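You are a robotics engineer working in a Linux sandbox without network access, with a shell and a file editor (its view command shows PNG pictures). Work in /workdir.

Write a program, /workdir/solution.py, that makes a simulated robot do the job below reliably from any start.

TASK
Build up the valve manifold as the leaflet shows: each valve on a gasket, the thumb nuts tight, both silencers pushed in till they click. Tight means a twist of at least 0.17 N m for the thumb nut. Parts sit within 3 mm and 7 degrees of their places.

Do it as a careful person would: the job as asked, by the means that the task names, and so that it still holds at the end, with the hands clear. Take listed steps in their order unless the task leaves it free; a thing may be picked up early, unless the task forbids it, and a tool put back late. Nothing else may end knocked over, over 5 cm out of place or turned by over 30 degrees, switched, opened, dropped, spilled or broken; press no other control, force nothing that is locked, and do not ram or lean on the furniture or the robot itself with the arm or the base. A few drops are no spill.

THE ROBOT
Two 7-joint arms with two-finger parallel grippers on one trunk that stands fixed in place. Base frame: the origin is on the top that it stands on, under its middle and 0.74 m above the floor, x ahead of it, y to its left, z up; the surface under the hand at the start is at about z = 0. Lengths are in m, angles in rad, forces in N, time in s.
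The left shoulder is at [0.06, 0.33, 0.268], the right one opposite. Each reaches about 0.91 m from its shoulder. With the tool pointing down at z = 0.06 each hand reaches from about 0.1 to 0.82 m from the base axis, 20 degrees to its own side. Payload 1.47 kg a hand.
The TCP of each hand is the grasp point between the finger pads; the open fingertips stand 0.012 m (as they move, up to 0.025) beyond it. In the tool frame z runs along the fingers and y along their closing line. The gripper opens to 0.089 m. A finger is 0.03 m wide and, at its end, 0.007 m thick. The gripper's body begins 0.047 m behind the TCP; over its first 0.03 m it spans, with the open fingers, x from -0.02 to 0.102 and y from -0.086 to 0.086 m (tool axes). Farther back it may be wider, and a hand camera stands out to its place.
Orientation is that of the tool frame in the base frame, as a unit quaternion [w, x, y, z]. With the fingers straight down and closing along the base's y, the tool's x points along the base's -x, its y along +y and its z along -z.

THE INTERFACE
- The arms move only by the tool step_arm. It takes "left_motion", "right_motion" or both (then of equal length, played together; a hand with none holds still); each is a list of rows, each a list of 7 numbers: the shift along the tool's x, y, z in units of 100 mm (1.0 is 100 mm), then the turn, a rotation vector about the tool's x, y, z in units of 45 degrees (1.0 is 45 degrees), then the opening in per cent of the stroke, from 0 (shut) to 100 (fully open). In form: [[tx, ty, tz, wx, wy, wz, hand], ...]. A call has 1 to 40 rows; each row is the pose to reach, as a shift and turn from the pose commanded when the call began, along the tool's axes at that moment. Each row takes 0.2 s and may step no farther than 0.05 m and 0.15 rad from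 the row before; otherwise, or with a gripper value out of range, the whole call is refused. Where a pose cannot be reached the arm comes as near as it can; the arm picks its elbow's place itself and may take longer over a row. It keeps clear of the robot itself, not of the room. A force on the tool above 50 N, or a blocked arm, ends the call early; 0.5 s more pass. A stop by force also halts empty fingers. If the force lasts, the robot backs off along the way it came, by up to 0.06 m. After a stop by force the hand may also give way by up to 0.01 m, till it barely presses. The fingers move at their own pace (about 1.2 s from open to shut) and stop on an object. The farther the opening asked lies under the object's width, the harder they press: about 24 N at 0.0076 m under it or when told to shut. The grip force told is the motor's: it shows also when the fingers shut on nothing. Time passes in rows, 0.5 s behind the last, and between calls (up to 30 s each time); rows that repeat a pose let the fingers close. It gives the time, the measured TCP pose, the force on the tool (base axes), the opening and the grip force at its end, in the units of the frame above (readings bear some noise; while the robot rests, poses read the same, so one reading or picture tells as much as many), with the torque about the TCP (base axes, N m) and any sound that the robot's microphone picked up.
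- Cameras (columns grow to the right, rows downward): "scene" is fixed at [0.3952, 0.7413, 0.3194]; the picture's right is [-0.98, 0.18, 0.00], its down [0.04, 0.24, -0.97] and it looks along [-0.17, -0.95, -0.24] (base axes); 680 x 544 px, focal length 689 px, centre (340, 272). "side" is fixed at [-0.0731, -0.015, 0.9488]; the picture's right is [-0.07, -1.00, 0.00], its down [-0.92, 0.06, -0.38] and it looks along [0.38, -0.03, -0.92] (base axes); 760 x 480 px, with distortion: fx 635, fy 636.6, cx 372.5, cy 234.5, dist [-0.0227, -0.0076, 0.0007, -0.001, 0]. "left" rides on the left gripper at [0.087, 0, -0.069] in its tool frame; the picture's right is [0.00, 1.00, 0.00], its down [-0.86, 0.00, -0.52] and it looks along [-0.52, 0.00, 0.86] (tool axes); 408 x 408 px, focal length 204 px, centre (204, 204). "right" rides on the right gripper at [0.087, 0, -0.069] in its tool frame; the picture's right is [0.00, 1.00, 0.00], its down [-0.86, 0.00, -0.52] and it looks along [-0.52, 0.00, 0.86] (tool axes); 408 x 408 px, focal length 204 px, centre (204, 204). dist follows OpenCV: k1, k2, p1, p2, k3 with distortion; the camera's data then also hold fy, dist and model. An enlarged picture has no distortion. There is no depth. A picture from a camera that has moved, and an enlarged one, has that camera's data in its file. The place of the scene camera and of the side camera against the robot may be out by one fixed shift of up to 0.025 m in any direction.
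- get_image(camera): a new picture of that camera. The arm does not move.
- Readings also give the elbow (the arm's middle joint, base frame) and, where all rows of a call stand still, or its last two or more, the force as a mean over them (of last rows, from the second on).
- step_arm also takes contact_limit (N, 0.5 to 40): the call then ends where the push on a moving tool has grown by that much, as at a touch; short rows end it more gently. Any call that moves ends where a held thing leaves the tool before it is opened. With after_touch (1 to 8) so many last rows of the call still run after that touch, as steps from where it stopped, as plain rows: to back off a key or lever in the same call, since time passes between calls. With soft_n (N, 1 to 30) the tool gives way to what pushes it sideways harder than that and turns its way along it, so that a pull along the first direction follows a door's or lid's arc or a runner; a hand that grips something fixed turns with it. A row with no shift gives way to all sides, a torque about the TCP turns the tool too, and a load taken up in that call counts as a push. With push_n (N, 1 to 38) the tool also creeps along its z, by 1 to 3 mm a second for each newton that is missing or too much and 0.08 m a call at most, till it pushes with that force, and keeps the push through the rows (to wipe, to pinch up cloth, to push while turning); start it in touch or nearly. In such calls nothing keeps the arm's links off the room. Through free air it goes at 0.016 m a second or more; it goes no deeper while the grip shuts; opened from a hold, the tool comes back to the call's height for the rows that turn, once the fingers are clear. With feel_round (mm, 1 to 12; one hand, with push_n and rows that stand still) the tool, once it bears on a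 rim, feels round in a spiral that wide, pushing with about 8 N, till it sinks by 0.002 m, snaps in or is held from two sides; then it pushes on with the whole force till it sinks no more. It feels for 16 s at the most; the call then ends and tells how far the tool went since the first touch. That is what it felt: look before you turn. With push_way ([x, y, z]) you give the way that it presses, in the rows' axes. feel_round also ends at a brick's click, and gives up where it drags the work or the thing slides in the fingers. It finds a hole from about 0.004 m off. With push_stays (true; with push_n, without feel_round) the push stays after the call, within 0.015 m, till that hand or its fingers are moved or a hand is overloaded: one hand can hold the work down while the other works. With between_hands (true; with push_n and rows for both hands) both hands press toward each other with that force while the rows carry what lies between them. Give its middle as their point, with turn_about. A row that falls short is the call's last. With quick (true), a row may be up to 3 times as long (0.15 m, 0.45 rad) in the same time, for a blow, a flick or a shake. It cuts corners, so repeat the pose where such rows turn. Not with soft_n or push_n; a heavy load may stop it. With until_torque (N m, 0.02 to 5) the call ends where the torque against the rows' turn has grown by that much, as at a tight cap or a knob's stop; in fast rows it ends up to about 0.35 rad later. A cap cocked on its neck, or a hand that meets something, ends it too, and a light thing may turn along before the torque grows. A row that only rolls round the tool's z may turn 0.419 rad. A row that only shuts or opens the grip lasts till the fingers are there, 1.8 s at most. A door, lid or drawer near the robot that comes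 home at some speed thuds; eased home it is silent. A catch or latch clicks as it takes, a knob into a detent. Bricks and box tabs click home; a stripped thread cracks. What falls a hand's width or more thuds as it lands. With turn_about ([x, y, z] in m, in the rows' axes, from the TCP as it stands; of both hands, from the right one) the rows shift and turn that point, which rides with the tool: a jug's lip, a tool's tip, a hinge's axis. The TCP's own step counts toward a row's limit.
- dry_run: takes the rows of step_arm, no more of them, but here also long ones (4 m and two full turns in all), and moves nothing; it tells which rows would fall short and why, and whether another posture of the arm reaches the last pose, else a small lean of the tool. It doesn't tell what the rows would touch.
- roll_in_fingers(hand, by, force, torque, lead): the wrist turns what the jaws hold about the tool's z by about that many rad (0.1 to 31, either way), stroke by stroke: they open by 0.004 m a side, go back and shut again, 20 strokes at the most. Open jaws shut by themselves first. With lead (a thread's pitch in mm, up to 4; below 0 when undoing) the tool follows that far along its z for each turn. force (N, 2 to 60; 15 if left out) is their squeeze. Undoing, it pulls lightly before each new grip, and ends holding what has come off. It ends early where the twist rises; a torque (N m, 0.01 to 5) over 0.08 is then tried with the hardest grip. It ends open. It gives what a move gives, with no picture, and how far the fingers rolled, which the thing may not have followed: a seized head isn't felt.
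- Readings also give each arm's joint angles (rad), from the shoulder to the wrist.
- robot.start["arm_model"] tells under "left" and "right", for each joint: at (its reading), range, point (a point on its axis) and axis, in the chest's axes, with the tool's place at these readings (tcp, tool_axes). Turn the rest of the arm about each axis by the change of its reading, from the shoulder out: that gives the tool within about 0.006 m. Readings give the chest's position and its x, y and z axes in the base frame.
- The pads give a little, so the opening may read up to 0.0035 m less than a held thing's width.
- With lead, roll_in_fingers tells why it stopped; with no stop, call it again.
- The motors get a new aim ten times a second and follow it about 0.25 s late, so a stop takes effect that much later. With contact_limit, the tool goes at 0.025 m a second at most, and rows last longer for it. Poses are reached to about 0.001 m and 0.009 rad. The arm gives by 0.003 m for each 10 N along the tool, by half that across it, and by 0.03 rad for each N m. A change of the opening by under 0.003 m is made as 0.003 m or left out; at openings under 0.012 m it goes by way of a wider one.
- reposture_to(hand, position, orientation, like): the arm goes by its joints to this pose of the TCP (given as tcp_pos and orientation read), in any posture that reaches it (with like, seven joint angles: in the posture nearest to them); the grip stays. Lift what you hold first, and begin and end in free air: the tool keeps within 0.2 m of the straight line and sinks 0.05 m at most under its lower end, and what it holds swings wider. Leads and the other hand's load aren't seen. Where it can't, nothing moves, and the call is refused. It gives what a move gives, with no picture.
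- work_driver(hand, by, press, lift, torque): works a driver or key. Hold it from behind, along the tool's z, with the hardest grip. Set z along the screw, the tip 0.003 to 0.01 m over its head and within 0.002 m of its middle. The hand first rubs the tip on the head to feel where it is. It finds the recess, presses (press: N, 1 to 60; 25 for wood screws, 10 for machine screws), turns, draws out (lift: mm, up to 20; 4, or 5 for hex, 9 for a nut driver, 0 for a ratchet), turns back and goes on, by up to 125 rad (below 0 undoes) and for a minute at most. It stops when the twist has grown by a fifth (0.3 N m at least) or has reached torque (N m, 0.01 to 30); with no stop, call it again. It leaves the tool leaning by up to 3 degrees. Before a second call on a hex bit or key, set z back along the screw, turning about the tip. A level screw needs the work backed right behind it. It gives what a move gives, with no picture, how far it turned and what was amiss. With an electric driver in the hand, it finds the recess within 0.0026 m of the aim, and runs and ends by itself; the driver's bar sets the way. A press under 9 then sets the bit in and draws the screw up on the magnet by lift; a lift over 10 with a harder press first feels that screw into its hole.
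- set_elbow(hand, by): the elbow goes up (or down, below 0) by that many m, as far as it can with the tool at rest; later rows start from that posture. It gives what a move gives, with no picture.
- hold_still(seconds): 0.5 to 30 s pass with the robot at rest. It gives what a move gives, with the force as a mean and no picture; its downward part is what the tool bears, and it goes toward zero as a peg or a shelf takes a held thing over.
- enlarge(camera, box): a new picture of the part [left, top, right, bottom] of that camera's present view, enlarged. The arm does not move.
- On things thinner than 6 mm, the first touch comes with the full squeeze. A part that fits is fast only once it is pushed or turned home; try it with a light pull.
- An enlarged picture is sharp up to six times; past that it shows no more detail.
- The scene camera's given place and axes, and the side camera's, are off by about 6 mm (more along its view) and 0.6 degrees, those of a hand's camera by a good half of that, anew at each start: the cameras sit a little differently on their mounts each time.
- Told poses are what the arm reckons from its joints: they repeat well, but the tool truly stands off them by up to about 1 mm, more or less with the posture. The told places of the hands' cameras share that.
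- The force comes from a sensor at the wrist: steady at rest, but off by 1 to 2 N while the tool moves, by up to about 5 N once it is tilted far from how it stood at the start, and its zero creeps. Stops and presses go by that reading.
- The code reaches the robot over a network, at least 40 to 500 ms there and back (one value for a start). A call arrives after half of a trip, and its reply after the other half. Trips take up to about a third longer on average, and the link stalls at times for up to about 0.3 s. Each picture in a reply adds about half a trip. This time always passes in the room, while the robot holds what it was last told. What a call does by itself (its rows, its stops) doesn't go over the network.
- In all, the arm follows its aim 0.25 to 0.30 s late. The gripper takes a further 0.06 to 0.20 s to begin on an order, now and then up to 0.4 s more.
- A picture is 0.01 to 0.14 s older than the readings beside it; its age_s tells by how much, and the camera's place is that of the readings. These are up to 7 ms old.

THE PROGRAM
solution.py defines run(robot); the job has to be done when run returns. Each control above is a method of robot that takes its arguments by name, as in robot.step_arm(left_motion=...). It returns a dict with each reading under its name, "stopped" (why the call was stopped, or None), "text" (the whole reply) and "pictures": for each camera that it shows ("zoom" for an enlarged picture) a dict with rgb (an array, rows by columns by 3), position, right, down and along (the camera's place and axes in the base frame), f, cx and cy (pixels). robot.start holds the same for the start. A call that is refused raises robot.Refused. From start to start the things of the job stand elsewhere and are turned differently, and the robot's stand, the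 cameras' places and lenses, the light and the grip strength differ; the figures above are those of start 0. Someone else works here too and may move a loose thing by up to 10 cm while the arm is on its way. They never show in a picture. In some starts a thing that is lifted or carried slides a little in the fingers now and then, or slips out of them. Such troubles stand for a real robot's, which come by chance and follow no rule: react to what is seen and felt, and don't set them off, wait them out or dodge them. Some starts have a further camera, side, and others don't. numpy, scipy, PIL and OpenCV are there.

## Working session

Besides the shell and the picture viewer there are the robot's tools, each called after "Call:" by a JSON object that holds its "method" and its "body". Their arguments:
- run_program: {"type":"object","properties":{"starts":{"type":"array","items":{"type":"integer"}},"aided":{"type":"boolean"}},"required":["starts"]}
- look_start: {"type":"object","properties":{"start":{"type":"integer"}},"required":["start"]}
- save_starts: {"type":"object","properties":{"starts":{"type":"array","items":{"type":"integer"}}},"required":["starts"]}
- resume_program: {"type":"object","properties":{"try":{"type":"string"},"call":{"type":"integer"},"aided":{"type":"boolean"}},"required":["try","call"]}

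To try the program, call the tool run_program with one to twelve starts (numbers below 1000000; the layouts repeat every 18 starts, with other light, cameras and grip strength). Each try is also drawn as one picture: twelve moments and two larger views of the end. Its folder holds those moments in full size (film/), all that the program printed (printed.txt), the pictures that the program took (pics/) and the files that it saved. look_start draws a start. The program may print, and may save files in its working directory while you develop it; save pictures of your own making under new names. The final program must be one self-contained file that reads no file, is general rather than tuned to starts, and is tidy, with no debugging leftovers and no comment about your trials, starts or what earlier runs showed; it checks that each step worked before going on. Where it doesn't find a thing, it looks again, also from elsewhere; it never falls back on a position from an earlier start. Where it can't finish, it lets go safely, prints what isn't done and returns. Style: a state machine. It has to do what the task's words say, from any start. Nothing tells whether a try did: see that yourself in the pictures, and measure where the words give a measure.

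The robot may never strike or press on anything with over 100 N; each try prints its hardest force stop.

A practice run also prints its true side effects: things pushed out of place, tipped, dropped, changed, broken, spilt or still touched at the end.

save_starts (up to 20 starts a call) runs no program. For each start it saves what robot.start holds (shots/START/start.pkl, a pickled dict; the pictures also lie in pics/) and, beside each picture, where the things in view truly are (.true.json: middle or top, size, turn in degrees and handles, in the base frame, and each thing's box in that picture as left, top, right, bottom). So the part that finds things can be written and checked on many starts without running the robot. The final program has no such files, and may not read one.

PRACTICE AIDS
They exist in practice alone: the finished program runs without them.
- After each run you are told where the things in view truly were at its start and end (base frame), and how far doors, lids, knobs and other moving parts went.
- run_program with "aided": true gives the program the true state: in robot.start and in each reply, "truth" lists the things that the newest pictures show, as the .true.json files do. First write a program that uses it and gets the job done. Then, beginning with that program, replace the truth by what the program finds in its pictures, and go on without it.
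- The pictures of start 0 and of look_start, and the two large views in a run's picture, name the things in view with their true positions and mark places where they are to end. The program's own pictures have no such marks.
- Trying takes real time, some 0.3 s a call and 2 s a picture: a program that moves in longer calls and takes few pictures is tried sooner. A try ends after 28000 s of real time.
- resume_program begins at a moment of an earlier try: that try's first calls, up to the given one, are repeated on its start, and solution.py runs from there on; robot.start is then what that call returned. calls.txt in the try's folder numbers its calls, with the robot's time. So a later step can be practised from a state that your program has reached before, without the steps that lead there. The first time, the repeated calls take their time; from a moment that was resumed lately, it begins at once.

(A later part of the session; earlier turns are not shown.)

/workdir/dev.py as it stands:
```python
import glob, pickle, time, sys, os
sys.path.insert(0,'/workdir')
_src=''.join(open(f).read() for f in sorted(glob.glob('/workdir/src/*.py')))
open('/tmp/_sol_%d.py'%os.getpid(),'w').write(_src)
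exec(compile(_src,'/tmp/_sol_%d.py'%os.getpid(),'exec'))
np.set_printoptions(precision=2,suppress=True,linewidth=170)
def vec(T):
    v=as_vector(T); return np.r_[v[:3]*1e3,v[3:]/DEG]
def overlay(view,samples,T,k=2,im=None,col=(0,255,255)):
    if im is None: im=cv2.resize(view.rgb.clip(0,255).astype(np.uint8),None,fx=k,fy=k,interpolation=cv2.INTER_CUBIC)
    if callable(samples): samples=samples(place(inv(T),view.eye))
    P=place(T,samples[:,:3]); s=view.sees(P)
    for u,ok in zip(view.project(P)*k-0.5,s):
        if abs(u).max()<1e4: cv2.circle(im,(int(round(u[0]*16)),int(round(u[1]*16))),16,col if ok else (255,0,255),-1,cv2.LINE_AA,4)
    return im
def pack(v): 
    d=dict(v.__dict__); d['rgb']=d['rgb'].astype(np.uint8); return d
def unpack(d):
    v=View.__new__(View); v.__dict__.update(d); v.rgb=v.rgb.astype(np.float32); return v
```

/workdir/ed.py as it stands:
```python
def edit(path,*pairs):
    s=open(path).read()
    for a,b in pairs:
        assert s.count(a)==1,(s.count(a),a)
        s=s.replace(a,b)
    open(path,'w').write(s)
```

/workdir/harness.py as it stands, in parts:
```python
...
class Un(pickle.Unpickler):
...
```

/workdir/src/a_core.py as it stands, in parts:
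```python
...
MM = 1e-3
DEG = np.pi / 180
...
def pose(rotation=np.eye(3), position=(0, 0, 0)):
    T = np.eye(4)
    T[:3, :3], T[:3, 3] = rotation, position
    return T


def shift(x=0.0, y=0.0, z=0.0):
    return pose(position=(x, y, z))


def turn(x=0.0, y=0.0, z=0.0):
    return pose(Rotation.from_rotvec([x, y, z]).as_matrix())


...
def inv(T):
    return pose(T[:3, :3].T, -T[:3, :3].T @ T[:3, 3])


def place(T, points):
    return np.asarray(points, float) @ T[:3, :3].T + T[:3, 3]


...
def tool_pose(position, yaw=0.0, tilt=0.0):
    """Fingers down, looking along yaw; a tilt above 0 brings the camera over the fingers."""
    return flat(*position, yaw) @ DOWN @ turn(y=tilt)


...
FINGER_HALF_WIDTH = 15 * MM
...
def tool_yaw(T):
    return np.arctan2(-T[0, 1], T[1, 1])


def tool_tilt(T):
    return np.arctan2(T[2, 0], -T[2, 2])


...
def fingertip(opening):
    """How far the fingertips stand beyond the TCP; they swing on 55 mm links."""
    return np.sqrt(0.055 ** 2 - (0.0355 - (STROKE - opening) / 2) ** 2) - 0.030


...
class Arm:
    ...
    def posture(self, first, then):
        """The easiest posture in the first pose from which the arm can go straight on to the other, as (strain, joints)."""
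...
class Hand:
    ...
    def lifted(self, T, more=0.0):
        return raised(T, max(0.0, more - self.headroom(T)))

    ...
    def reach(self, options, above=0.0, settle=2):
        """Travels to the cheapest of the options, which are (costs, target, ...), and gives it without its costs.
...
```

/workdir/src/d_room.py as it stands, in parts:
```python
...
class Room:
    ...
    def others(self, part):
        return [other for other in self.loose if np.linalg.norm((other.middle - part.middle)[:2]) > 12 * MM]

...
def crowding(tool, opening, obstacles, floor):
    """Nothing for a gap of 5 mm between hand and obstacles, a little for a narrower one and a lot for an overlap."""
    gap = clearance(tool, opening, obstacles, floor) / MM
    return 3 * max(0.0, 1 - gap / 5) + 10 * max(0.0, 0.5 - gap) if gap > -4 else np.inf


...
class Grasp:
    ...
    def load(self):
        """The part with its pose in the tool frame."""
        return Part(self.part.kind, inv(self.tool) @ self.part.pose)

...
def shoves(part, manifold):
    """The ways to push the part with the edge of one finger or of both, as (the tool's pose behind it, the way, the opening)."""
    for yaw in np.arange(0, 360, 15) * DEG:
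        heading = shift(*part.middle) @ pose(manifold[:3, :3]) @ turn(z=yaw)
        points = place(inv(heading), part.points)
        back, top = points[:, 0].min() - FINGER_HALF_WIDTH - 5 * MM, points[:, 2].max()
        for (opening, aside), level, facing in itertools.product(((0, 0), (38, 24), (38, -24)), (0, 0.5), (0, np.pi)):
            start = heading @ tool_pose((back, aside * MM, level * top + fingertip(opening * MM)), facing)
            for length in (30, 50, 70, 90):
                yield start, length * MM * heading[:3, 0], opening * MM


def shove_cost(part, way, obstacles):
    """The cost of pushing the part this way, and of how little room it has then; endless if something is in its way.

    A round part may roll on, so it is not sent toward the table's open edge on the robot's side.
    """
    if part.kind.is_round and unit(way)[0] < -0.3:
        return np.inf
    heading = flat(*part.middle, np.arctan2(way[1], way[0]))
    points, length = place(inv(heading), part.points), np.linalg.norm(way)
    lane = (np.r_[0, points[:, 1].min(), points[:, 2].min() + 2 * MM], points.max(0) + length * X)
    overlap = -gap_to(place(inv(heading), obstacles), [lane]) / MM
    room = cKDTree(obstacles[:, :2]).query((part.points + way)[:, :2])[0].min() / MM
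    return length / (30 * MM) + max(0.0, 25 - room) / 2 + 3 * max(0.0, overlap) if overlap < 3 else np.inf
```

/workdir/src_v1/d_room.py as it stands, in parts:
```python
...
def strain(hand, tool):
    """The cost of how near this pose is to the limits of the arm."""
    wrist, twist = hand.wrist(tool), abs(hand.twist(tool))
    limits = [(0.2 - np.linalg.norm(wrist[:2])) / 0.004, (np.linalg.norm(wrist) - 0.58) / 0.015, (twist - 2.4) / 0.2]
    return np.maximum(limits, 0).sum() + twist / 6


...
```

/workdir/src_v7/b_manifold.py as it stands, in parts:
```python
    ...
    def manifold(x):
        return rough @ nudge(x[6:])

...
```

```bash
cd /workdir && sed -n 290,560p src/e_job.py
```

```text
        for part in parts:
            obstacles = self.room.obstacles(self.room.others(part))
            options += [(costs(cost, grasp, obstacles), grasp.tool, part, grasp) for cost, grasp in grasps(part)]
        _, self.part, self.grasp = self.hand.reach(options, above)

    def pick(self):
        if self.step.misses >= 2:
            return State.SHOVE
        try:
            self.hover([self.part], 65 * MM)
        except OutOfReach:
            return State.SHOVE
        hand, grasp, name = self.hand, self.grasp, self.part.kind.name
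        self.step.misses += 1
        self.step.tried.append(grasp.tool)
        self.step.last_seen, self.step.fast = self.part, False
        hand.grip(grasp.opening)
        hand.go(grasp.backed(40 * MM))
        if hand.feel(grasp.tool, 5) and hand.tcp[2, 3] > grasp.tool[2, 3] + grasp.depth - 1 * MM:
            raise Trouble(f"the fingers met something on their way down to the {name}")
        hand.grip(0)
        if not -3.5 * MM < hand.width - grasp.width < 1.5 * MM:
            raise Trouble(f"the fingers didn't close on the {name}")
        x, _, z = place(inv(hand.tcp), grasp.tool[:3, 3])
        hand.load = Part(self.part.kind, shift(x, 0, z) @ grasp.load.pose)
        self.room.loose = self.room.others(self.part)
        if hand.feel(raised(hand.aim, 30 * MM), 12, step=5 * MM):
            raise Trouble(f"the {name} didn't come up in the fingers")
        self.step.misses = 0
        return State.CARRY if seat_cost(hand.load, grasp.width) < np.inf else State.SET_ASIDE

    def shove(self):
        """Pushes a part that the fingers can't get round with a finger's edge, to where it has more room."""
        hand, part, step = self.hand, self.part, self.step
        obstacles = self.room.obstacles(self.room.others(part))
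        step.misses, step.last_seen = 0, part

        def costs(start, way, opening):
            yield shove_cost(part, way, obstacles)
            yield crowding(start, opening, np.vstack([obstacles, part.points]), 0)
            yield max(crowding(shift(*way * share) @ start, opening, obstacles, 0) for share in (0.33, 0.67, 1))
            yield hand.strain(shift(*way) @ start)

        options = [(costs(start, way, opening), start, way, opening) for start, way, opening in shoves(part, self.room.manifold)]
        start, way, opening = hand.reach(options, 65 * MM)
        hand.grip(opening)
        if hand.feel(start, 5) and hand.tcp[2, 3] > start[2, 3] + 3 * MM:
            raise Trouble(f"the fingers met something on their way down beside the {part.kind.name}")
        hand.feel(shift(*way) @ start, 8, step=4 * MM)
        step.last_seen, self.room.loose = Part(part.kind, hand.tcp @ inv(start) @ part.pose), self.room.others(part)
        hand.feel(shift(*-3 * MM * unit(way)) @ hand.aim, 8)
        hand.go(hand.lifted(hand.aim), step=0.02, settle=0)
        return State.FIND

    def set_aside(self):
        """Puts the part down where, and so that, the hand can get a better grip on it."""
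        hand, kind, width = self.hand, self.step.kind, self.grasp.width
        obstacles = self.room.obstacles(self.room.loose)
        taken = np.vstack([obstacles] + [place(self.room.manifold, step.result.points) for step in self.steps if step.kind is GASKET])

        def costs(cost, part, tool, again, floor):
            yield cost
            near = taken[(np.linalg.norm(taken - part.middle, axis=1) < 0.07) & (taken[:, 2] > floor + 1.5 * MM)]
            yield 0 if np.linalg.norm(part.points[::5, None] - near, axis=2).min(initial=1) > 7 * MM else np.inf
            yield crowding(tool, width + 9 * MM, obstacles, floor)
            yield min(crowding(again, width + 14 * MM, obstacles, floor), 2 * REGRIP_COST)
            yield min(2 * hand.strain(again), 2 * REGRIP_COST)

        options = []
        for cost, rest in rests_in_reach(hand.load):
            _, best = min(grasps(Part(kind, rest)), key=lambda pair: pair[0] + onward_cost(pair[1]))
            tool = rest @ inv(hand.load.pose)
            fall = max(0.0, -lowest(tool, finger_boxes(width)))
            for (place_cost, spot), yaw in itertools.product(self.room.spare_places(kind), np.arange(0, 360, 20) * DEG):
                there = flat(*spot, yaw)
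                put = raised(there @ tool, fall)
                options.append((costs(3 * cost + place_cost + fall / (2 * MM), Part(kind, there @ rest), put, there @ best.tool, spot[2]), put))
        self.put_down(options)
        return State.FIND

    # -------------------------------------------------------------- building it in

    def over_seat(self, by):
        """The tool pose that holds the part this far above its seat."""
        return raised(self.seat, by) @ inv(self.hand.load.pose)

    def above_seat(self):
        return self.load_in_room().pose[2, 3] - self.seat[2, 3]

    @property
    def entry(self):
        """How far above its seat the part meets its stud or port."""
        return STEM_LENGTH if self.step.kind is SILENCER else STUD_HEIGHT - self.step.seat[2, 3]

    def seatings(self, load, width, obstacles):
        """The ways to build the part in from this hold, as (costs, the tool's pose, the part's pose)."""
        for yaw in range(0, 360, 10) if load.kind.is_round else [0]:
            seat = self.hand.manifold @ self.step.seat @ turn(z=yaw * DEG)
            tool = seat @ inv(load.pose)
            yield [crowding(tool, width + 9 * MM, obstacles, seat[2, 3])], tool, seat

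    def carry(self):
        hand, width = self.hand, self.grasp.width
        self.follow_load()
        if seat_cost(hand.load, width) == np.inf:
            return State.SET_ASIDE
        try:
            _, self.seat = hand.reach(self.seatings(hand.load, width, self.room.obstacles(self.room.loose)), self.entry + 8 * MM)
        except OutOfReach:
            return State.SET_ASIDE
        return State.LOWER

    def lower(self):
        """Lowers the part onto its stud or into its port; where it catches, the hand feels round for the way in."""
        hand = self.hand
        for spiral in (2.5, 3, 4):
            self.follow_load()
            low_enough = max(LET_GO_HEIGHTS.get(self.step.kind, 0), -finger_level(hand.load, self.grasp.width)) + 2.5 * MM
            hand.go(self.over_seat(self.entry + 5 * MM), step=0.01)
            hand.feel(self.over_seat(-2 * MM), 5)
            for level, wide in ((self.entry - 2.5 * MM, spiral), (low_enough, 1.5)):
                if self.above_seat() > max(level, low_enough):
                    hand.play([hand.aim] * 2, push_n=8, feel_round=wide, push_way=list(-hand.aim[2, :3]))
                    hand.feel(raised(hand.aim, -2 * MM - self.above_seat()), 5)
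            if self.above_seat() < low_enough:
                self.let_go()
                return State.CHECK
            hand.go(raised(hand.aim, self.entry + 8 * MM - self.above_seat()), step=0.01)
        raise Trouble(f"the {self.step.kind.name} doesn't go down to its seat")

    def press_home(self):
        """Pushes on the silencer's top with shut fingers."""
        hand = self.hand
        top = place(hand.manifold @ self.step.seat, (0, 0, 51 * MM))
        hand.opening = 0
        pressed, = hand.reach([([], tool_pose(top + fingertip(0) * Z, hand.side * yaw * DEG)) for yaw in (30, 60, 90)], 25 * MM, 6)
        reply = hand.play(hand.rows_to([raised(pressed, -14 * MM)], 2 * MM, 0.05), contact_limit=26)
        self.step.fast = "snap" in reply["text"] or "click" in reply["text"] or bool(reply["stopped"])
        hand.go(raised(pressed, 30 * MM), settle=0)
        return State.CHECK

    def on_nut(self, yaw, by=0.0):
        return tool_pose(place(self.hand.manifold @ self.step.seat, (0, 0, 7 * MM + fingertip(NUT_WIDTH) + by)), yaw)

    def roll(self, angle, pace=0.41, **options):
        """Rolls the tool about its own axis, clockwise from above, by no more than pace in a row."""
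        count = int(abs(angle) / pace) + 1
        return self.hand.play([self.hand.aim @ turn(z=angle * (i + 1) / count) for i in range(count)], **options)

    def stroke(self, length, press=0.0, **options):
        """Turns the open hand back, grips the nut and turns it. Tells whether a torque asked for ended the turn."""
        hand = self.hand
        hand.grip(NUT_WIDTH + 8 * MM)
        self.roll(-np.clip(2.5 - hand.side * hand.joints[6], 0, length))
        hand.go(self.on_nut(tool_yaw(hand.aim), press))
        hand.grip(0)
        if abs(hand.width - NUT_WIDTH) > 3 * MM:
            raise Trouble("the fingers didn't close on the nut")
        if press:
            hand.play([raised(hand.aim, -press)])
        reply = self.roll(min(length, 2.8 + hand.side * hand.joints[6]), **options)
        return "torque" in (reply["stopped"] or "")

    def screw_down(self):
        hand = self.hand
        hand.opening = NUT_WIDTH + 8 * MM
        on_nut, = hand.reach([([], self.on_nut(0))], 25 * MM)
        if hand.feel(on_nut, 5):
            raise Trouble("the fingers met something on their way down to the nut")
        for stroke in range(13):
            if self.stroke(5.0, 1.5 * MM if stroke == 0 else 0, until_torque=0.08):
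                return State.TIGHTEN
        raise Trouble("the nut doesn't come to its seat")

    def tighten(self):
        """Turns on while the pads slip, then tries the twist slowly: a stop in a fast turn springs back and undoes the nut."""
        for _ in range(3):
            for _ in range(4):
                self.stroke(5.0)
            self.step.fast = self.stroke(0.4, pace=0.025, until_torque=TIGHT)
            if self.step.fast:
                break
        self.let_go()
        return State.CHECK

    def check(self):
        """Looks where the manifold is now, and whether and how the step's part sits on it."""
        hand, step = self.hand, self.step
        self.room.built = [part for part in self.room.built if part is not step.result]
        self.follow_manifold()
        seat = hand.manifold @ step.seat
        guesses = [raised(seat, z * MM) for z in (0, 4, 8, 12)]
        if step.kind in VALVES.values():
            guesses.append(raised(seat, VALVE_HEIGHT) @ turn(x=np.pi))
        fit = best_fit([self.close_view(Part(step.kind, seat))], step.kind, guesses, (0.4, 0.4, 3, 1, 1, 4))
        off = as_vector(inv(seat) @ fit.pose)
        if fit.share < 0.55 or np.linalg.norm(off[:2]) > 2 * MM or np.linalg.norm(off[3:]) > 5 * DEG:
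            return State.FIND
        if off[2] < 2 * MM and (step.fast or not step.kind.is_round):
            self.room.built.append(step.result)
            self.room.loose = self.room.others(Part(step.kind, seat))
            self.steps.pop(0)
            return State.NEXT_STEP
        step.tries += 1
        if step.tries > MOST_TRIES:
            return State.FINISH
        return {NUT: State.SCREW_DOWN, SILENCER: State.PRESS_HOME}.get(step.kind, State.FIND)

    def follow_manifold(self):
        """Looks at the manifold from above and, if it has been moved, takes its new place for both hands."""
        hand = self.hand
        hand.opening = STROKE
        for _ in range(3):
            hand.reach([([abs(yaw - 15) / 20], tool_pose(place(hand.manifold, (0.01, 0, 0.13)), hand.side * yaw * DEG)) for yaw in (15, 0, 40)])
            fit = relocate_manifold(hand.look(hand.manifold[:3, 3], 0.14), hand.manifold)
            if fit.share < 0.4:
                fit = relocate_manifold(hand.look(), hand.manifold)
            moved, ends = inv(hand.manifold) @ fit.pose, grid([0], EXHAUSTS, [0])
            if fit.share < 0.4 or np.linalg.norm(place(moved, ends) - ends, axis=1).max() < 1.4 * MM:
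                return
            for holder in (*self.hands, self.room):
                holder.manifold = holder.manifold @ moved

    # -------------------------------------------------------------- setbacks and the end

    def free_hand(self):
        """Puts back what the hand still holds, and lifts it clear."""
        hand = self.hand
        hand.resync()
        hand.grip(hand.opening)
        if hand.load and hand.width > 5 * MM:
            self.put_down([([], self.grasp.tool)])
        elif hand.load or hand.headroom(hand.aim) < 0:
            self.let_go()

    def recover(self):
        self.free_hand()
        if self.setbacks > 1:
            self.hand.park()
        if self.steps is None:
            return State.GET_READY if self.room.manifold is None else State.READ_LEAFLET
        return State.CHECK

    def finish(self):
        for action in (self.free_hand, self.hand.park):
            try:
                action()
            except Trouble as trouble:
                print(f"FINISH: {trouble}")
        if self.steps is None:
            print("Not done: nothing is built.")
        elif self.steps:
            print("Not done:", "; ".join(dict.fromkeys(step.title for step in self.steps if step.result not in self.room.built)))
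        else:
            print("The manifold is built.")
        return State.DONE


def run(robot):
    Job(robot).run()
```

```bash
cd /workdir && cat stub_last_experiment.py; echo ------; cat exp_drop.py; echo ------; cat harness.py; echo -----; cat show.sh; echo -----; cat t_map.py
```

```text
exec(open('/workdir/exp_drop.py').read())
def run(robot): main(robot,resume=('047_start149',899),tweak=make_tweak([(0.12,-0.13,-95,0.06,0.08),(0.19,-0.29,-170,0.03,0.08),(0.16,-0.08,170,0.05,0.08)],most=4))
------
# development: the held part is left at awkward spots (set down at x, y and bowled along a heading), and the job has to fetch it again
exec(open('/workdir/harness.py').read())
def make_tweak(spots,steps=1,most=7):
    spots=list(spots); dev.MOST_TRIES=most
    def leave(job,x,y,yaws,falls):
        hand=job.hand; obst=job.room.obstacles([]); options=[]
        rests=sorted(rests_in_reach(hand.load),key=lambda r:r[0])
        for cost,rest in rests[:2]:
            axis=rest[:3,2] if job.step.kind.is_round else rest[:3,0]; a0=np.arctan2(axis[1],axis[0])
            for k,yaw in enumerate(yaws):
                for f in falls:
                    tool=flat(x,y,f+0.001,yaw*DEG-a0)@rest@inv(hand.load.pose)
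                    options.append(([cost+f*300+k*0.3,crowding(tool,job.grasp.width+0.009,obst,0)],tool))
        tool,=hand.reach(options,0.01); hand.go(tool)
        P('   LEFT AT',job.load_in_room().middle*1e3,'axis',job.load_in_room().pose[:3,2],'by',hand.name)
        job.let_go()
    def bowl(job,heading,length,speed):
        hand=job.hand; way=np.array([np.cos(heading*DEG),np.sin(heading*DEG),0])
        hand.grip(0); back=shift(*-0.03*way)@hand.aim
        hand.go(back,raised(back,-0.04+0.002),step=0.02)
        hand.play(hand.rows_to([shift(*way*(0.01+length))@hand.aim],speed*0.2,0.1))
        hand.resync(); hand.play(hand.rows_to([shift(*-0.02*way+0.04*Z)@hand.aim],0.02,0.1)); hand.resync()
    carry=Job.carry
    def test_carry(self):
        if not spots: return carry(self)
        x,y,heading,length,speed=spots.pop(0); step=self.step
        P(f'== TEST {x,y,heading,length,speed} t={time.time()-T0:.0f}')
        self.follow_load()
        step.tries=step.misses=self.setbacks=0; step.tried.clear()
        try: leave(self,x,y,[heading+90,heading-90],(0,0.015))
        except OutOfReach: P('   SKIPPED'); return State.CARRY
        if length: bowl(self,heading,length,speed)
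        step.last_seen=Part(step.kind,self.room.manifold@raised(step.seat,0.08))
        return State.CHECK
    Job.carry=test_carry
    def tweak(job,w): job.steps=job.steps[:steps]
    return tweak
T0=time.time()
------
# development harness: logs, keeps views, saves the job at each state so that a try can be resumed
import sys; sys.path.insert(0,'/workdir')
import dev
from dev import *
import json, traceback, copy
OUT=open('o.txt','a'); LOG=[]; EL=[]
def P(*a): print(*a,file=OUT,flush=True)
dev.P=P
def things(r):
    T=r.get('truth')
    return [] if T is None else T['things'] if isinstance(T,dict) else T
class Wrap:
    def __init__(s,robot,n=0): s.r=robot; s.start=robot.start; s.Refused=robot.Refused; s.n=n; s.t=0; s.truth=[]
    def __getstate__(s): return {}
    def __getattr__(s,name):
        if name.startswith('__'): raise AttributeError(name)
        f=getattr(s.r,name)
        def call(**k):
            try: r=f(**k)
            except s.Refused as e: P('   REFUSED',name,e); raise
            s.n+=1; s.t=r.get('time_s',s.t)
            if r.get('pictures') : s.truth=things(r)
            opts={a:(np.round(b,2).tolist() if isinstance(b,list) else b) for a,b in k.items() if not a.endswith('motion')}
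            if name=='dry_run':
                if 'fall short' in r['text']: P('     dry:',r['text'][20:150])
            elif name=='reposture_to':
                h=k['hand']; dq=np.abs(np.array(r[h+'_joint angles'])-k['like']).max()
                EL.append((s.n,h,r[h+'_tcp_pos'],r[h+'_elbow'],r[h+'_joint angles'],CUR.get('state')))
                if dq>0.4 or r['stopped']: P(f'   #{s.n} REPOSTURE',np.array(k['like']),r[h+'_joint angles'],r[h+'_tcp_pos'],r['stopped'])
            elif name=='step_arm':
                h='left' if 'left_motion' in k else 'right'
                extra=[f'{a}={b}' for a,b in r.items() if not a.startswith(('left_','right_','chest')) and 'joints allow' not in a and 'head pan' not in a and not a.startswith('stopped in') and a not in('time_s','pictures','truth','text','stopped')]
                EL.append((s.n,h,r[h+'_tcp_pos'],r[h+'_elbow'],r[h+'_joint angles'],CUR.get('state')))
                if opts or r['stopped'] or extra:
                    P(f'   #{s.n} {s.t:.0f}s',opts,len(k[h+'_motion']),'|',r['stopped'] and r['stopped'].split(';')[0].replace('stopped in ','').replace('the force on the tool changed by as much as was asked','TOUCH').replace('the torque grew by the amount asked','TORQUE').replace(f' ({h} hand)',''),'|',np.round(np.array(r[h+'_tcp_pos'])*1e3,1),'F',r[h+'_wrist_force'],'T',r[h+'_ft_torque'],'w',r[h+'_grip_width'],r[h+'_grasp_force'],'q7',r[h+'_joint angles'][6],*extra)
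            return r
        return call
CUR={}
def logged(name):
    f=getattr(dev,name)
    def g(*a,**k):
        fit=f(*a,**k); who=sys._getframe(1).f_code.co_name
        if who in('follow_load','check','inspect','study','follow_manifold'):
            kind,guess=(a[1],a[2][0]) if name=='best_fit' else (a[0].kind,a[0].pose) if name=='locate' else (MANIFOLD,a[1])
            moved=vec(inv(guess)@fit.pose)
            if name!='relocate_manifold' or fit.share<0.55 or np.abs(moved).max()>0.8:
                P(f'   fit {who} v{len(LOG)-1} share {fit.share:.2f} moved',moved,'at',vec(fit.pose)[:3],'up',fit.pose[2,:3])
            LOG[-1].setdefault('fits',[]).append((kind.edges.__name__,fit.pose,fit.share,guess,who))
        return fit
    setattr(dev,name,g)
for _n in('best_fit','locate','relocate_manifold'): logged(_n)
_survey=dev.survey
def survey_logged(view,kinds,floor,strewn=False):
    t0=time.time(); parts=_survey(view,kinds,floor,strewn); room=floor.__self__
    P(f'   stock v{len(LOG)-1} strewn={strewn} {time.time()-t0:.1f}s',*[f"{p.kind.name[:3]}{'' if room.may_be_loose(p,0.009) else '-X'}{(p.middle*1e3).round().astype(int).tolist()}{p.sureness:.2f}".replace(' ','') for p in parts],*room.trays)
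    return parts
dev.survey=survey_logged
_study=Job.study
def study_logged(self,part):
    ok=_study(self,part); P('   study ->',ok); return ok
Job.study=study_logged
_look=Hand.look
def look_logged(self,*a):
    v=_look(self,*a); LOG.append(dict(tag=CUR.get('state'),view=pack(v),hand=self.name,n=self.robot.n,truth=self.robot.truth))
    if len(a)==2 and a[1]<0.061:
        near=[(t['name'],t['centre'],t.get('yaw'),t.get('tilt')) for t in self.robot.truth if np.linalg.norm(np.array(t['centre'])-a[0])<0.03 and 'manifold' not in t['name'] and 'tray' not in t['name']]
        if near: P('   truth',*near)
    return v
Hand.look=look_logged
dev.print=lambda *a:(P('PRINT',*a),print(*a))
def slim(job):
    return job
def patch_states(w):
    for st in State:
        name=st.name.lower()
        if not hasattr(Job,name): continue
        def make(f,st):
            def g(self):
                CUR['state']=st.name
                extra=self.steps[0].title if self.steps else ''
                P(f'{st.name} #{w.n} {w.t:.0f}s cpu {time.process_time():.0f} {extra}')
                if st.name in('NEXT_STEP','FIND','SCREW_DOWN','TIGHTEN','CARRY','PICK','CHECK','SET_ASIDE','SHOVE','LOWER','RECOVER','PRESS_HOME'): save(self,st,w.n)
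                out=f(self)
                if st.name=='CALIBRATE':
                    for h in self.hands: P('  ',h.name,vec(h.correction),vec(h.manifold))
                if st.name=='PICK' and self.hand.load:
                    g=self.grasp; P('   grasp',g.frame[:3,3]*1e3,g.grip.point,'depth',round(g.depth*1e3,1),'yaw',round(tool_yaw(g.tool)/DEG),'roll',round(np.arcsin(g.tool[2,1])/DEG),'tilt',round(g.tilt/DEG),'gap',g.gap,'width',self.hand.width,self.hand.reading('grasp_force'),'held',vec(self.hand.load.pose))
                if st.name in('CARRY','SET_ASIDE'): P('   yaw',round(tool_yaw(self.hand.aim)/DEG),'tilt',round(tool_tilt(self.hand.aim)/DEG),self.hand.joints)
                return out
            return g
        setattr(Job,name,make(getattr(Job,name),st))
class Pk(pickle.Pickler):
    def persistent_id(s,o):
        if isinstance(o,Kind): return KINDS.index(o)
        if isinstance(o,View) and s.drop or isinstance(o,Wrap): return -1
class Un(pickle.Unpickler):
    def persistent_load(s,i): return KINDS[i] if i>=0 else None
def save(job,st,n):
    os.makedirs('states',exist_ok=True)
    with open(f'states/{n}.pkl','wb') as f:
        p=Pk(f); p.drop=True; p.dump((job,st.name))
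def main(robot,resume=None,tweak=None):
    t0=time.time()
    if resume:
        job,st=Un(open(f'/workdir/runs/{resume[0]}/states/{resume[1]}.pkl','rb')).load(); st=State[st]
        w=Wrap(robot,resume[1])
        for h in job.hands: h.robot=w
    else:
        w=Wrap(robot); job=Job(w); st=State.GET_READY
    if tweak: st=tweak(job,w) or st
    patch_states(w)
    try: job.run(st)
    except BaseException: P(traceback.format_exc()); raise
    finally:
        P('END',w.t,time.time()-t0); pickle.dump(LOG,open('log.pkl','wb')); pickle.dump(EL,open('elbow.pkl','wb'))
-----
#!/bin/bash
# the newest run's log, in short
grep -v -e "stock v" -e "  yaw " $(ls -d /workdir/runs/0* | tail -1)/o.txt | sed 's/ silencer in the right exhaust//; s/ cpu [0-9]*//; s/ F \[.*\] T \[[^]]*\]//; s/moved \[[^]]*\] //; s/REFUSED reposture_to it found no way there; nothing moved/REFUSED/' | cut -c1-${1:-170} | uniq -c | sed 's/^ *1 //; s/^ *\([0-9]*\)  *REFUSED/   \1 x REFUSED/'
-----
from dev import *
import json
st=pickle.load(open(sorted(glob.glob('shots/*/start.pkl'))[0],'rb'))
readings={k:v for k,v in st.items() if k!='pictures'}
room=Room(); hands=[Hand(None,n,readings,room) for n in('left','right')]
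room.furnish(flat(0.303,-0.04,MANIFOLD_TOP))
room.trays['yellow']=place(flat(0.3,-0.302,0),YELLOW_TRAY_POINTS)
obst=room.obstacles([])
def cheapest(hand,options):
    queue=[(0.0,n,itertools.chain(c,map(hand.strain,o[:1])),o) for n,(c,*o) in enumerate(options)]
    while queue and queue[0][0]<np.inf:
        t,n,c,o=heapq.heappop(queue); k=next(c,None)
        if k is None: return t,o
        heapq.heappush(queue,(t+k,n,c,o))
    return np.inf,None
def grasp_cost(hand,part):
    near=obst[np.linalg.norm(obst[:,:2]-part.middle[:2],axis=1)<0.35]
    def costs(cost,g):
        yield cost
        yield onward_cost(g)
        yield crowding(g.tool,g.opening,np.vstack([near,g.part.points]),0)
    return cheapest(hand,[(costs(c,g),g.tool,g) for c,g in grasps(part) if g.gap>0.004 and g.depth>0.005 and g.grip.point[2] in(22,34,46,25.5,11.5)])
def lying(x,y,yaw): return Part(SILENCER,flat(x,y,0.008,yaw)@turn(y=np.pi/2)@shift(z=-0.03))
if __name__=='__main__':
    hand=hands[1]; kind=sys.argv[1]
    ys=np.arange(-0.44,-0.03,0.03)
    print(kind,'     ',' '.join(f'{y:5.2f}' for y in ys))
    for x in np.arange(0.205,0.02,-0.03):
        row=[]
        for y in ys:
            if min(np.hypot(x-0.06,y+0.33),np.hypot(x-0.02,y))<0.075: row.append('  ## '); continue
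            if kind=='sil': row.append(' '+''.join('g' if grasp_cost(hand,lying(x,y,a*DEG))[0]<np.inf else '.' for a in(0,45,90,135)))
            else: row.append('   g ' if grasp_cost(hand,Part(NUT,flat(x,y,0)))[0]<np.inf else '   . ')
        print(f'{x:5.3f}    ',' '.join(row),flush=True)
```

```bash
cd /workdir && cut -c1-220 runs/056_start149/printed.txt | head -120
```

```text
SHOVE: the right arm reaches none of the poses that would do
SHOVE: the right arm reaches none of the poses that would do
SHOVE: the right arm reaches none of the poses that would do
SHOVE: the right arm reaches none of the poses that would do
Not done: silencer in the right exhaust
```

```bash
cd /workdir && ./show.sh 200 | head -90; ls runs/056_start149/states | sort -n | tr '\n' ' '; cat dev.py
```

```text
CARRY #899 0s
== TEST (0.12, -0.13, -95, 0.06, 0.08) t=1
   fit follow_load v0 share 0.99 at [ 293.84 -310.23   43.09] up [ 1.    0.   -0.04]
   2 x REFUSED
   LEFT AT [ 119.88 -130.11    9.41] axis [ 1.   -0.09 -0.  ] by right
CHECK #917 1581s
   fit check v2 share 0.00 at [302.74 -94.08  19.44] up [-0. -0.  1.]
FIND #923 1585s
   fit study v5 share 0.67 at [318.65 -42.19  89.47] up [-0.38  0.   -0.93]
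   study -> False
   fit study v7 share 0.66 at [259.88  45.37  25.65] up [-0.92 -0.01 -0.39]
   study -> False
   fit study v9 share 0.50 at [332.16  26.13  50.64] up [-0.69  0.01  0.72]
   study -> False
   fit study v11 share 0.55 at [260.49 -51.34  11.68] up [-1.  0.  0.]
   study -> False
    x REFUSED
     dry: l short: row 1 (row 1: the arm would meet the robot's body; short by 0.076 m and 0.0 rad; no clear posture reaches the last pose f
     dry: l short: row 1 (row 1: the arm would meet the robot's body; short by 0.067 m and 0.0 rad; no clear posture reaches the last pose f
   fit study v16 share 0.88 at [  75.02 -220.47    9.24] up [-1.   -0.   -0.01]
   study -> True
PICK #1018 1781s
SHOVE #1022 1798s
PRINT SHOVE: the right arm reaches none of the poses that would do
RECOVER #1022 1798s
CHECK #1023 1804s
   fit check v18 share 0.00 at [302.72 -94.11  19.92] up [-0.  0.  1.]
FIND #1029 1809s
   fit study v20 share 0.98 at [  75.   -220.5     9.06] up [-1.   -0.   -0.01]
   study -> True
PICK #1039 1822s
SHOVE #1039 1822s
PRINT SHOVE: the right arm reaches none of the poses that would do
RECOVER #1039 1822s
CHECK #1046 1839s
   fit check v22 share 0.00 at [302.71 -94.1   19.65] up [0. 0. 1.]
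FIND #1052 1844s
   fit study v24 share 0.94 at [  75.04 -220.37    9.33] up [-1.   -0.   -0.01]
   study -> True
PICK #1066 1870s
   4 x REFUSED
SHOVE #1082 1910s
PRINT SHOVE: the right arm reaches none of the poses that would do
RECOVER #1082 1910s
CHECK #1087 1920s
   fit check v26 share 0.00 at [302.7  -94.11  19.94] up [0. 0. 1.]
FIND #1093 1925s
   fit study v28 share 0.91 at [  74.98 -220.5     9.28] up [-1.   -0.   -0.01]
   study -> True
PICK #1107 1951s
   4 x REFUSED
SHOVE #1123 1991s
PRINT SHOVE: the right arm reaches none of the poses that would do
FINISH #1123 1991s
PRINT Not done:
END 2001.5 342.307186126709
899.pkl 917.pkl 923.pkl 1018.pkl 1022.pkl 1023.pkl 1029.pkl 1039.pkl 1046.pkl 1052.pkl 1066.pkl 1082.pkl 1087.pkl 1093.pkl 1107.pkl 1123.pkl import glob, pickle, time, sys, os
sys.path.insert(0,'/workdir')
_src=''.join(open(f).read() for f in sorted(glob.glob('/workdir/src/*.py')))
open('/tmp/_sol_%d.py'%os.getpid(),'w').write(_src)
exec(compile(_src,'/tmp/_sol_%d.py'%os.getpid(),'exec'))
np.set_printoptions(precision=2,suppress=True,linewidth=170)
def vec(T):
    v=as_vector(T); return np.r_[v[:3]*1e3,v[3:]/DEG]
def overlay(view,samples,T,k=2,im=None,col=(0,255,255)):
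    if im is None: im=cv2.resize(view.rgb.clip(0,255).astype(np.uint8),None,fx=k,fy=k,interpolation=cv2.INTER_CUBIC)
    if callable(samples): samples=samples(place(inv(T),view.eye))
    P=place(T,samples[:,:3]); s=view.sees(P)
    for u,ok in zip(view.project(P)*k-0.5,s):
        if abs(u).max()<1e4: cv2.circle(im,(int(round(u[0]*16)),int(round(u[1]*16))),16,col if ok else (255,0,255),-1,cv2.LINE_AA,4)
    return im
def pack(v): 
    d=dict(v.__dict__); d['rgb']=d['rgb'].astype(np.uint8); return d
def unpack(d):
    v=View.__new__(View); v.__dict__.update(d); v.rgb=v.rgb.astype(np.float32); return v
```

```bash
cd /workdir && cat src/c_parts.py | sed -n 1,200p
```

```text
# ------------------------------------------------------------------ the parts
# Their frames: origin in the middle of the underside (of gasket and valve: under the stud hole),
# z up as built in, x away from the pin hole. Their shapes are given in mm.

GASKET_THICK, VALVE_HEIGHT, NUT_WIDTH, STEM_LENGTH = 3 * MM, 28 * MM, 24 * MM, 14.5 * MM
TRAY_HALF, TRAY_FLOOR, TRAY_RIM = np.array([74.5, 92]) * MM, 5 * MM, 12 * MM
HUES = {"red": 10, "yellow": 46, "green": 130, "blue": 220}
CHROMA = {"red": np.array([1, -0.7, -0.3]), "blue": np.array([-0.8, -0.2, 1]),
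          "green": np.array([-0.7, 1, -0.3]), "yellow": np.array([0.6, 0.4, -1])}
MANIFOLD_BODY, FITTINGS = ((-36, -122, -27), (36, 122, 0)), [((-50, y - 13, -27), (-36, y + 13, -8)) for y in STATIONS]
GASKET_BODY, VALVE_BODY, SOLENOID = ((-32, -13, 0), (32, 13, 3)), ((-32, -13, 0), (32, 13, 28)), ((32, -12, 2), (54, 12, 26))
NUT_PROFILE = ((0, 6, 7), (6.4, 15.6, 11.7))  # low, high, radius
SILENCER_PROFILE = ((1, 14.5, 3.9), (14.5, 22.5, 7.6), (22.5, 49, 7.5))
X, Y, Z = np.eye(3)


def block(low, high, eye, coloured=True, spacing=2.5):
    """The edges of a block that the eye sees; beyond the outline of a coloured one there is less colour."""
    limits, found = np.array([low, high], float), [np.zeros((0, 10))]
    for a, b in ((0, 1), (1, 2), (2, 0)):
        for i, j in itertools.product((0, 1), repeat=2):
            ways = np.array([(X, Y, Z)[a] * (2 * i - 1), (X, Y, Z)[b] * (2 * j - 1)])
            start, end = limits.copy()
            start[a], start[b] = end[a], end[b] = limits[i, a], limits[j, b]
            facing = ways @ unit(eye / MM - (start + end) / 2)
            if facing.max() > 0.15 and facing.min() < 0.02:
                found.append(line(start, end, ways[facing.argmin()] * coloured, spacing))
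            elif facing.min() > 0.15 and coloured:
                found.append(line(start, end))
    return np.vstack(found)


def faces_seen(eye, top):
    """The height of the top or of the underside, if the eye sees it well enough."""
    return [z for z, way in ((top, 1), (0, -1)) if way * unit(eye / MM - z * Z)[2] > 0.2]


def flanks(low, high, radius, eye):
    """The two lines that bound a cylinder as the eye sees it."""
    angles = np.arctan2(eye[1], eye[0]) + np.array([-1, 1]) * np.arccos(min(radius * MM / (np.hypot(*eye[:2]) + 1e-9), 0.85))
    return np.vstack([line((x, y, low), (x, y, high), spacing=1.5) for x, y in radius * np.c_[np.cos(angles), np.sin(angles)]])


def gasket_edges(eye):
    holes = [(0, 0, 3.45), (-22, 0, 2.95)] + [(x, y, 2.25) for x, y in STATION_PORTS]
    return np.vstack([block(*GASKET_BODY, eye)] + [ring(x, y, z, r, "in", 12) for x, y, r in holes for z in faces_seen(eye, 3)])


def valve_edges(eye):
    found = [block(*VALVE_BODY, eye), block(*SOLENOID, eye, False, 6)]
    for z in faces_seen(eye, 28):
        found += [ring(0, 0, z, 3.65, "in", 20), ring(-22, 0, z, 3.15, "in", 20)] + [frame(14.1, 30.4, 10.2, z, -1)] * (z > 0)
    found = np.vstack(found)
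    for box in (VALVE_BODY, SOLENOID):
        found = found[~behind(found[:, :3], eye, *np.multiply(box, MM), -0.3 * MM)]
    return found


def nut_edges(eye):
    found = [ring(0, 0, z, 3.3, None, 28) for z in faces_seen(eye, 16)]
    for low, high, radius in NUT_PROFILE:
        found += [ring(0, 0, z, radius, None, int(2.8 * radius)) for z in (low, high)] + [flanks(low, high, radius, eye)]
    found = np.vstack(found)
    rays = found[:, None, :3] / MM + unit(eye - found[:, None, :3]) * np.arange(1, 25, 1.5)[:, None]
    radii, heights = np.hypot(rays[..., 0], rays[..., 1]), rays[..., 2]
    hidden = [(radii < radius - 0.3) & (low < heights) & (heights < high) for low, high, radius in NUT_PROFILE]
    return found[~np.any(hidden, (0, 2))]


def silencer_edges(eye):
    """The outline of the turned body as the eye sees it, and the line between its black and white."""
    x, y, height = eye / MM
    toward, distance = np.arctan2(y, x), max(np.hypot(x, y), 9)
    near, far = (toward - 1.3, toward + 1.3), (toward + np.pi - 1.3, toward + np.pi + 1.3)
    found = [ring(0, 0, 22.5, 7.5, None, 14, near), ring(0, 0, 51, 6, None, 12, far if height > 51 else near)]
    if height < 14.5 + 0.5 * distance:
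        found.append(ring(0, 0, 0, 3, None, 8, near if height > 0 else far))
    for low, high, radius in SILENCER_PROFILE:
        under_collar = np.clip(7 * (height - high) / distance, 0, 11) if high < 15 else 0
        found.append(flanks(low, high - under_collar, radius, eye))
    return np.vstack(found)


def manifold_edges(eye):
    """Those of its top that the valves leave free."""
    outline = frame(-36.1, 35.7, 121.7, 0, 0)[::2]
    return np.vstack([outline[(np.abs(outline[:, 1]) > 75 * MM) | (outline[:, 0] < 0)]] + [ring(0, y, 0, 4.6, "in", 30) for y in EXHAUSTS]
                     + [ring(x, y, 0, 3.5, None, 8) for x in (-28, 28) for y in (-114, 114)])


def grid(xs, ys, zs):
    return np.array(list(itertools.product(xs, ys, zs)), float) * MM


def skin(low, high, spacing=4.5):
    """Points all over the faces of a block."""
    points = grid(*(np.unique(np.linspace(a, b, int((b - a) / spacing) + 2)) for a, b in zip(low, high)))
    return points[np.any(np.isclose(points / MM, low) | np.isclose(points / MM, high), 1)]


def slab(x0, x1, y0, y1, z, spacing=4.5):
    return skin((x0, y0, z), (x1, y1, z), spacing)


def circles(radius, *heights):
    return np.vstack([ring(0, 0, z, radius, count=int(2 * radius))[:, :3] for z in heights])


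@dataclass
class Grip:
    """Where the pads may close on a part (mm): along which of its axes, over what width and how far past the point."""
    point: tuple
    axis: np.ndarray
    width: float
    depths: tuple
    cost: float = 0.0


@dataclass(eq=False)
class Kind:
    name: str
    edges: Callable
    colour: str        # or None, for bare metal and for black and white
    bulk: np.ndarray   # points all over it
    middle: np.ndarray
    rests: list        # how it may lie on a flat top: (its axis that points up, regrips that it is then from being built in)
    grips: list
    lowest_finger: float  # the level that the fingers may reach down to when it is built in

    @property
    def is_round(self):
        return self.colour is None

    @property
    def channel(self):
        """The mix of colours in which its edges show best."""
        return CHROMA.get(self.colour, GREY)

    @property
    def good_share(self):
        """The share of its edges that shows in a close view if its pose is right."""
        return 0.6 if self.is_round else 0.75

    def rest_height(self, rotation):
        """How high its middle is above what it lies on."""
        return -((self.bulk - self.middle) @ rotation[2]).min()


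GASKET = Kind("gasket", gasket_edges, "red", skin(*GASKET_BODY), 1.5 * MM * Z, [(Z, 0), (-Z, 0)],
              [Grip((x, 0, 1.5), Y, 26, (4.5,), abs(x) / 6) for x in (0, -18, 18)] + [Grip((0, 0, 1.5), X, 64, (4.5,), 3)], -7 * MM)
VALVES = {colour: Kind(f"{colour} valve", valve_edges, colour, np.vstack([skin(*VALVE_BODY), skin(*SOLENOID)]), 14 * MM * Z,
                       [(Z, 0), (X, 1), (-X, 1.3), (Y, 2), (-Y, 2), (-Z, 2)],
                       [Grip((x, 0, z), axis, width, depths, abs(x) / 8) for x in (0, -16, 16)
                        for z, axis, width, depths in ((18, Y, 26, (10, 6)), (14, Z, 28, (7,)))]
                       + [Grip((11, 0, 14), X, 86, (7,), 3)], -8 * MM)
          for colour in ("blue", "yellow", "green")}
NUT = Kind("thumb nut", nut_edges, None, np.vstack([circles(7, 0, 16), circles(12, 6, 11, 16)]), 10 * MM * Z,
           [(Z, 0), (X, 1), (-X, 1), (-Z, 2)], [Grip((0, 0, 11.5), Y, 24, (6.5, 3.5)), Grip((0, 0, 14), Y, 24, (6,), 1)], -9 * MM)
SILENCER = Kind("silencer", silencer_edges, None, np.vstack([circles(4, *range(0, 15, 3)), circles(8, *range(15, 52, 3))]), 30 * MM * Z,
                [(X, 0), (-X, 0)],
                [Grip((0, 0, z), Y, 15.5, (6.5, 3.5), ((z - 35) / 12) ** 2) for z in range(14, 51, 4)] + [Grip((0, 0, 25.5), Z, 51, (6, 3.5), 3)],
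                13 * MM)
KINDS = [GASKET, *VALVES.values(), NUT, SILENCER]
MANIFOLD = Kind("manifold", manifold_edges, "metal",
                np.vstack([skin(*MANIFOLD_BODY, 6), *(skin(*box, 6) for box in FITTINGS), frame(-50, 50, 132, -27.5)[:, :3],
                           grid((-3, 3), np.add.outer(STATIONS, (-3, 3)).ravel(), range(6, 43, 6)), grid([-22], STATIONS, (6, 12))]),
                0 * Z, [], [], 0)


@dataclass(eq=False)
class Part:
    kind: Kind
    pose: np.ndarray
    views: list = field(default_factory=list)  # in which it was found
    sureness: float = 1.0

    @property
    def points(self):
        return place(self.pose, self.kind.bulk)

    @property
    def middle(self):
        return place(self.pose, self.kind.middle)

    def covers(self, point, view):
        """Whether the point lies within the part's outline in this view."""
        outline = cv2.convexHull(view.project(self.points).astype(np.float32))
        return cv2.pointPolygonTest(outline, tuple(view.project(point)), True) > -3


# ------------------------------------------------------------------ finding parts

def ramp(value, zero, one):
    return np.clip((value - zero) / (one - zero), 0, 1).astype(np.float32)


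def coloured(view, colour):
    """Which pixels have this colour."""
```

```bash
cd /workdir && time timeout 550 python3 t_map.py sil
```

```text
sil       -0.44 -0.41 -0.38 -0.35 -0.32 -0.29 -0.26 -0.23 -0.20 -0.17 -0.14 -0.11 -0.08 -0.05
0.205      .g..  .ggg  gggg  gggg  gggg  gggg  gggg  gggg  gggg  gggg  gggg  gggg  gggg  gggg
0.175      .g..  .g.g  gggg  gggg  gggg  gggg  gggg  gggg  gggg  gggg  gggg  gggg  gggg  gggg
0.145      ....  .g..  gggg  ggg.  ggg.  gggg  gggg  gggg  gggg  gggg  gggg  gggg  gggg  gggg
0.115      gg.g  .g..   ##    ##    ##    ##   gg.g  gggg  gggg  gggg  gggg  gggg  gggg  gggg
0.085      gggg  ..g.   ##    ##    ##    ##    ##   gg.g  gggg  gggg  gggg  g.gg  gggg  gg.g
0.055      gggg  ..g.   ##    ##    ##    ##    ##   gg.g  gggg  gggg  g.g.  g.g.  ....   ## 
0.025      gggg  gggg   ##    ##    ##    ##   ...g  gggg  gggg  g.g.  ggg.  gg.g  ....   ## 
real	0m59.056s
user	0m58.467s
sys	0m0.185s
```

```bash
cd /workdir && python3 - <<'EOF'
from ed import edit
edit('src/d_room.py',
('''    """The ways to push the part with the edge of one finger or of both, as (the tool's pose behind it, the way, the opening)."""
    for yaw in np.arange(0, 360, 15) * DEG:
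        heading = shift(*part.middle) @ pose(manifold[:3, :3]) @ turn(z=yaw)
        points = place(inv(heading), part.points)
        back, top = points[:, 0].min() - FINGER_HALF_WIDTH - 5 * MM, points[:, 2].max()
        for (opening, aside), level, facing in itertools.product(((0, 0), (38, 24), (38, -24)), (0, 0.5), (0, np.pi)):
            start = heading @ tool_pose((back, aside * MM, level * top + fingertip(opening * MM)), facing)
            for length in (30, 50, 70, 90):
                yield start, length * MM * heading[:3, 0], opening * MM
''',
'''    """The ways to push the part, as (cost, the tool's pose behind it, the way, the opening).

    An upright hand pushes with the edge of one finger or of both, a tilted one with the back of a finger.
    """
    for yaw in np.arange(0, 360, 15) * DEG:
        heading = shift(*part.middle) @ pose(manifold[:3, :3]) @ turn(z=yaw)
        points = place(inv(heading), part.points)
        back, bottom, top = points[:, 0].min() - FINGER_HALF_WIDTH - 5 * MM, points[:, 2].min(), points[:, 2].max()
        stances = [(0, tool_pose((back, aside * MM, level * top + fingertip(opening * MM)), facing), opening * MM)
                   for opening, aside in ((0, 0), (38, 24), (38, -24)) for level in (0, 0.5) for facing in (0, np.pi)]
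        stances += [(4, tool_pose((back, 0, bottom / 2), facing, tilt * DEG) @ shift(np.sign(tilt) * FINGER_HALF_WIDTH, 0, -fingertip(0)), 0)
                    for facing in (np.pi / 2, -np.pi / 2) for tilt in (30, 50, -25)]
        for (cost, stance, opening), length in itertools.product(stances, (30, 50, 70, 90)):
            yield cost, heading @ stance, length * MM * heading[:3, 0], opening
'''),
('''    """The cost of pushing the part this way, and of how little room it has then; endless if something is in its way.
''','''    """The cost of pushing the part this way, and of how little room it has then and how near the robot it is; endless if something is in its way.
'''),
('''    return length / (30 * MM) + max(0.0, 25 - room) / 2 + 3 * max(0.0, overlap) if overlap < 3 else np.inf''',
'''    nearness = max(0.0, 160 - (part.middle + way)[0] / MM)
    return length / (30 * MM) + max(0.0, 25 - room) / 2 + nearness / 6 + 3 * max(0.0, overlap) if overlap < 3 else np.inf'''))
edit('src/e_job.py',
('''        def costs(start, way, opening):
            yield shove_cost(part, way, obstacles)
''','''        def costs(cost, start, way, opening):
            yield cost + shove_cost(part, way, obstacles)
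'''),
('''        options = [(costs(start, way, opening), start, way, opening) for start, way, opening in shoves(part, self.room.manifold)]
        start, way, opening = hand.reach(options, 65 * MM)
''','''        hand.opening = 0
        start, way, opening = hand.reach([(costs(cost, *shove), *shove) for cost, *shove in shoves(part, self.room.manifold)], 65 * MM)
'''),
('''with a finger's edge, to where it has more room''','''to where it has more room'''))
EOF
cat > t_sh.py <<'EOF'
exec(open('harness.py').read().replace("open('o.txt','a')","sys.stdout"))
job,st=Un(open('runs/056_start149/states/1123.pkl','rb')).load()
hand=job.hand; part=job.part; room=job.room
print(st,part.middle,hand.name,len(hand.out_of_reach))
obstacles=room.obstacles(room.others(part))
def costs(cost,start,way,opening):
    yield cost+shove_cost(part,way,obstacles)
    yield crowding(start, opening, np.vstack([obstacles, part.points]), 0)
    yield max(crowding(shift(*way * share) @ start, opening, obstacles, 0) for share in (0.33, 0.67, 1))
    yield hand.strain(shift(*way) @ start)
hand.opening=0
options=[(costs(c,*s),*s) for c,*s in shoves(part,room.manifold)]
queue=[(0.0,n,itertools.chain(c,map(hand.strain,o[:1])),o) for n,(c,*o) in enumerate(options)]
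t0=time.time(); k=0
while queue and queue[0][0]<np.inf and k<25:
    t,n,c,o=heapq.heappop(queue); x=next(c,None)
    if x is None:
        k+=1; print(f'{time.time()-t0:.0f}s cost {t:.1f} yaw {tool_yaw(o[0])/DEG:.0f} tilt {tool_tilt(o[0])/DEG:.0f} tcp',o[0][:3,3]*1e3,'way',o[1]*1e3,o[2], hand.arm.posture(hand.lifted(o[0]),o[0])[1])
    else: heapq.heappush(queue,(t+x,n,c,o))
print('end',time.time()-t0)
EOF
python3 t_sh.py
```

```text
SHOVE [ 0.1  -0.23  0.01] right 44
7s cost 17.5 yaw -135 tilt -25 tcp [  69.06 -195.13   33.3 ] way [ 49.42 -49.57   0.13] 0 [ 0.72 -0.87  0.5   2.94  0.45  1.49  0.04]
7s cost 18.0 yaw -135 tilt -25 tcp [  69.06 -195.13   33.3 ] way [ 21.18 -21.25   0.06] 0 [ 0.72 -0.87  0.5   2.94  0.45  1.49  0.04]
7s cost 19.0 yaw -135 tilt -25 tcp [  69.06 -195.13   33.3 ] way [ 35.3  -35.41   0.09] 0 [ 0.72 -0.87  0.5   2.94  0.45  1.49  0.04]
7s cost 21.0 yaw -150 tilt -25 tcp [  80.5  -190.94   33.29] way [ 14.96 -26.     0.07] 0 [ 0.58 -0.89  0.5   2.95  0.51  1.5   0.14]
end 6.995492458343506
```

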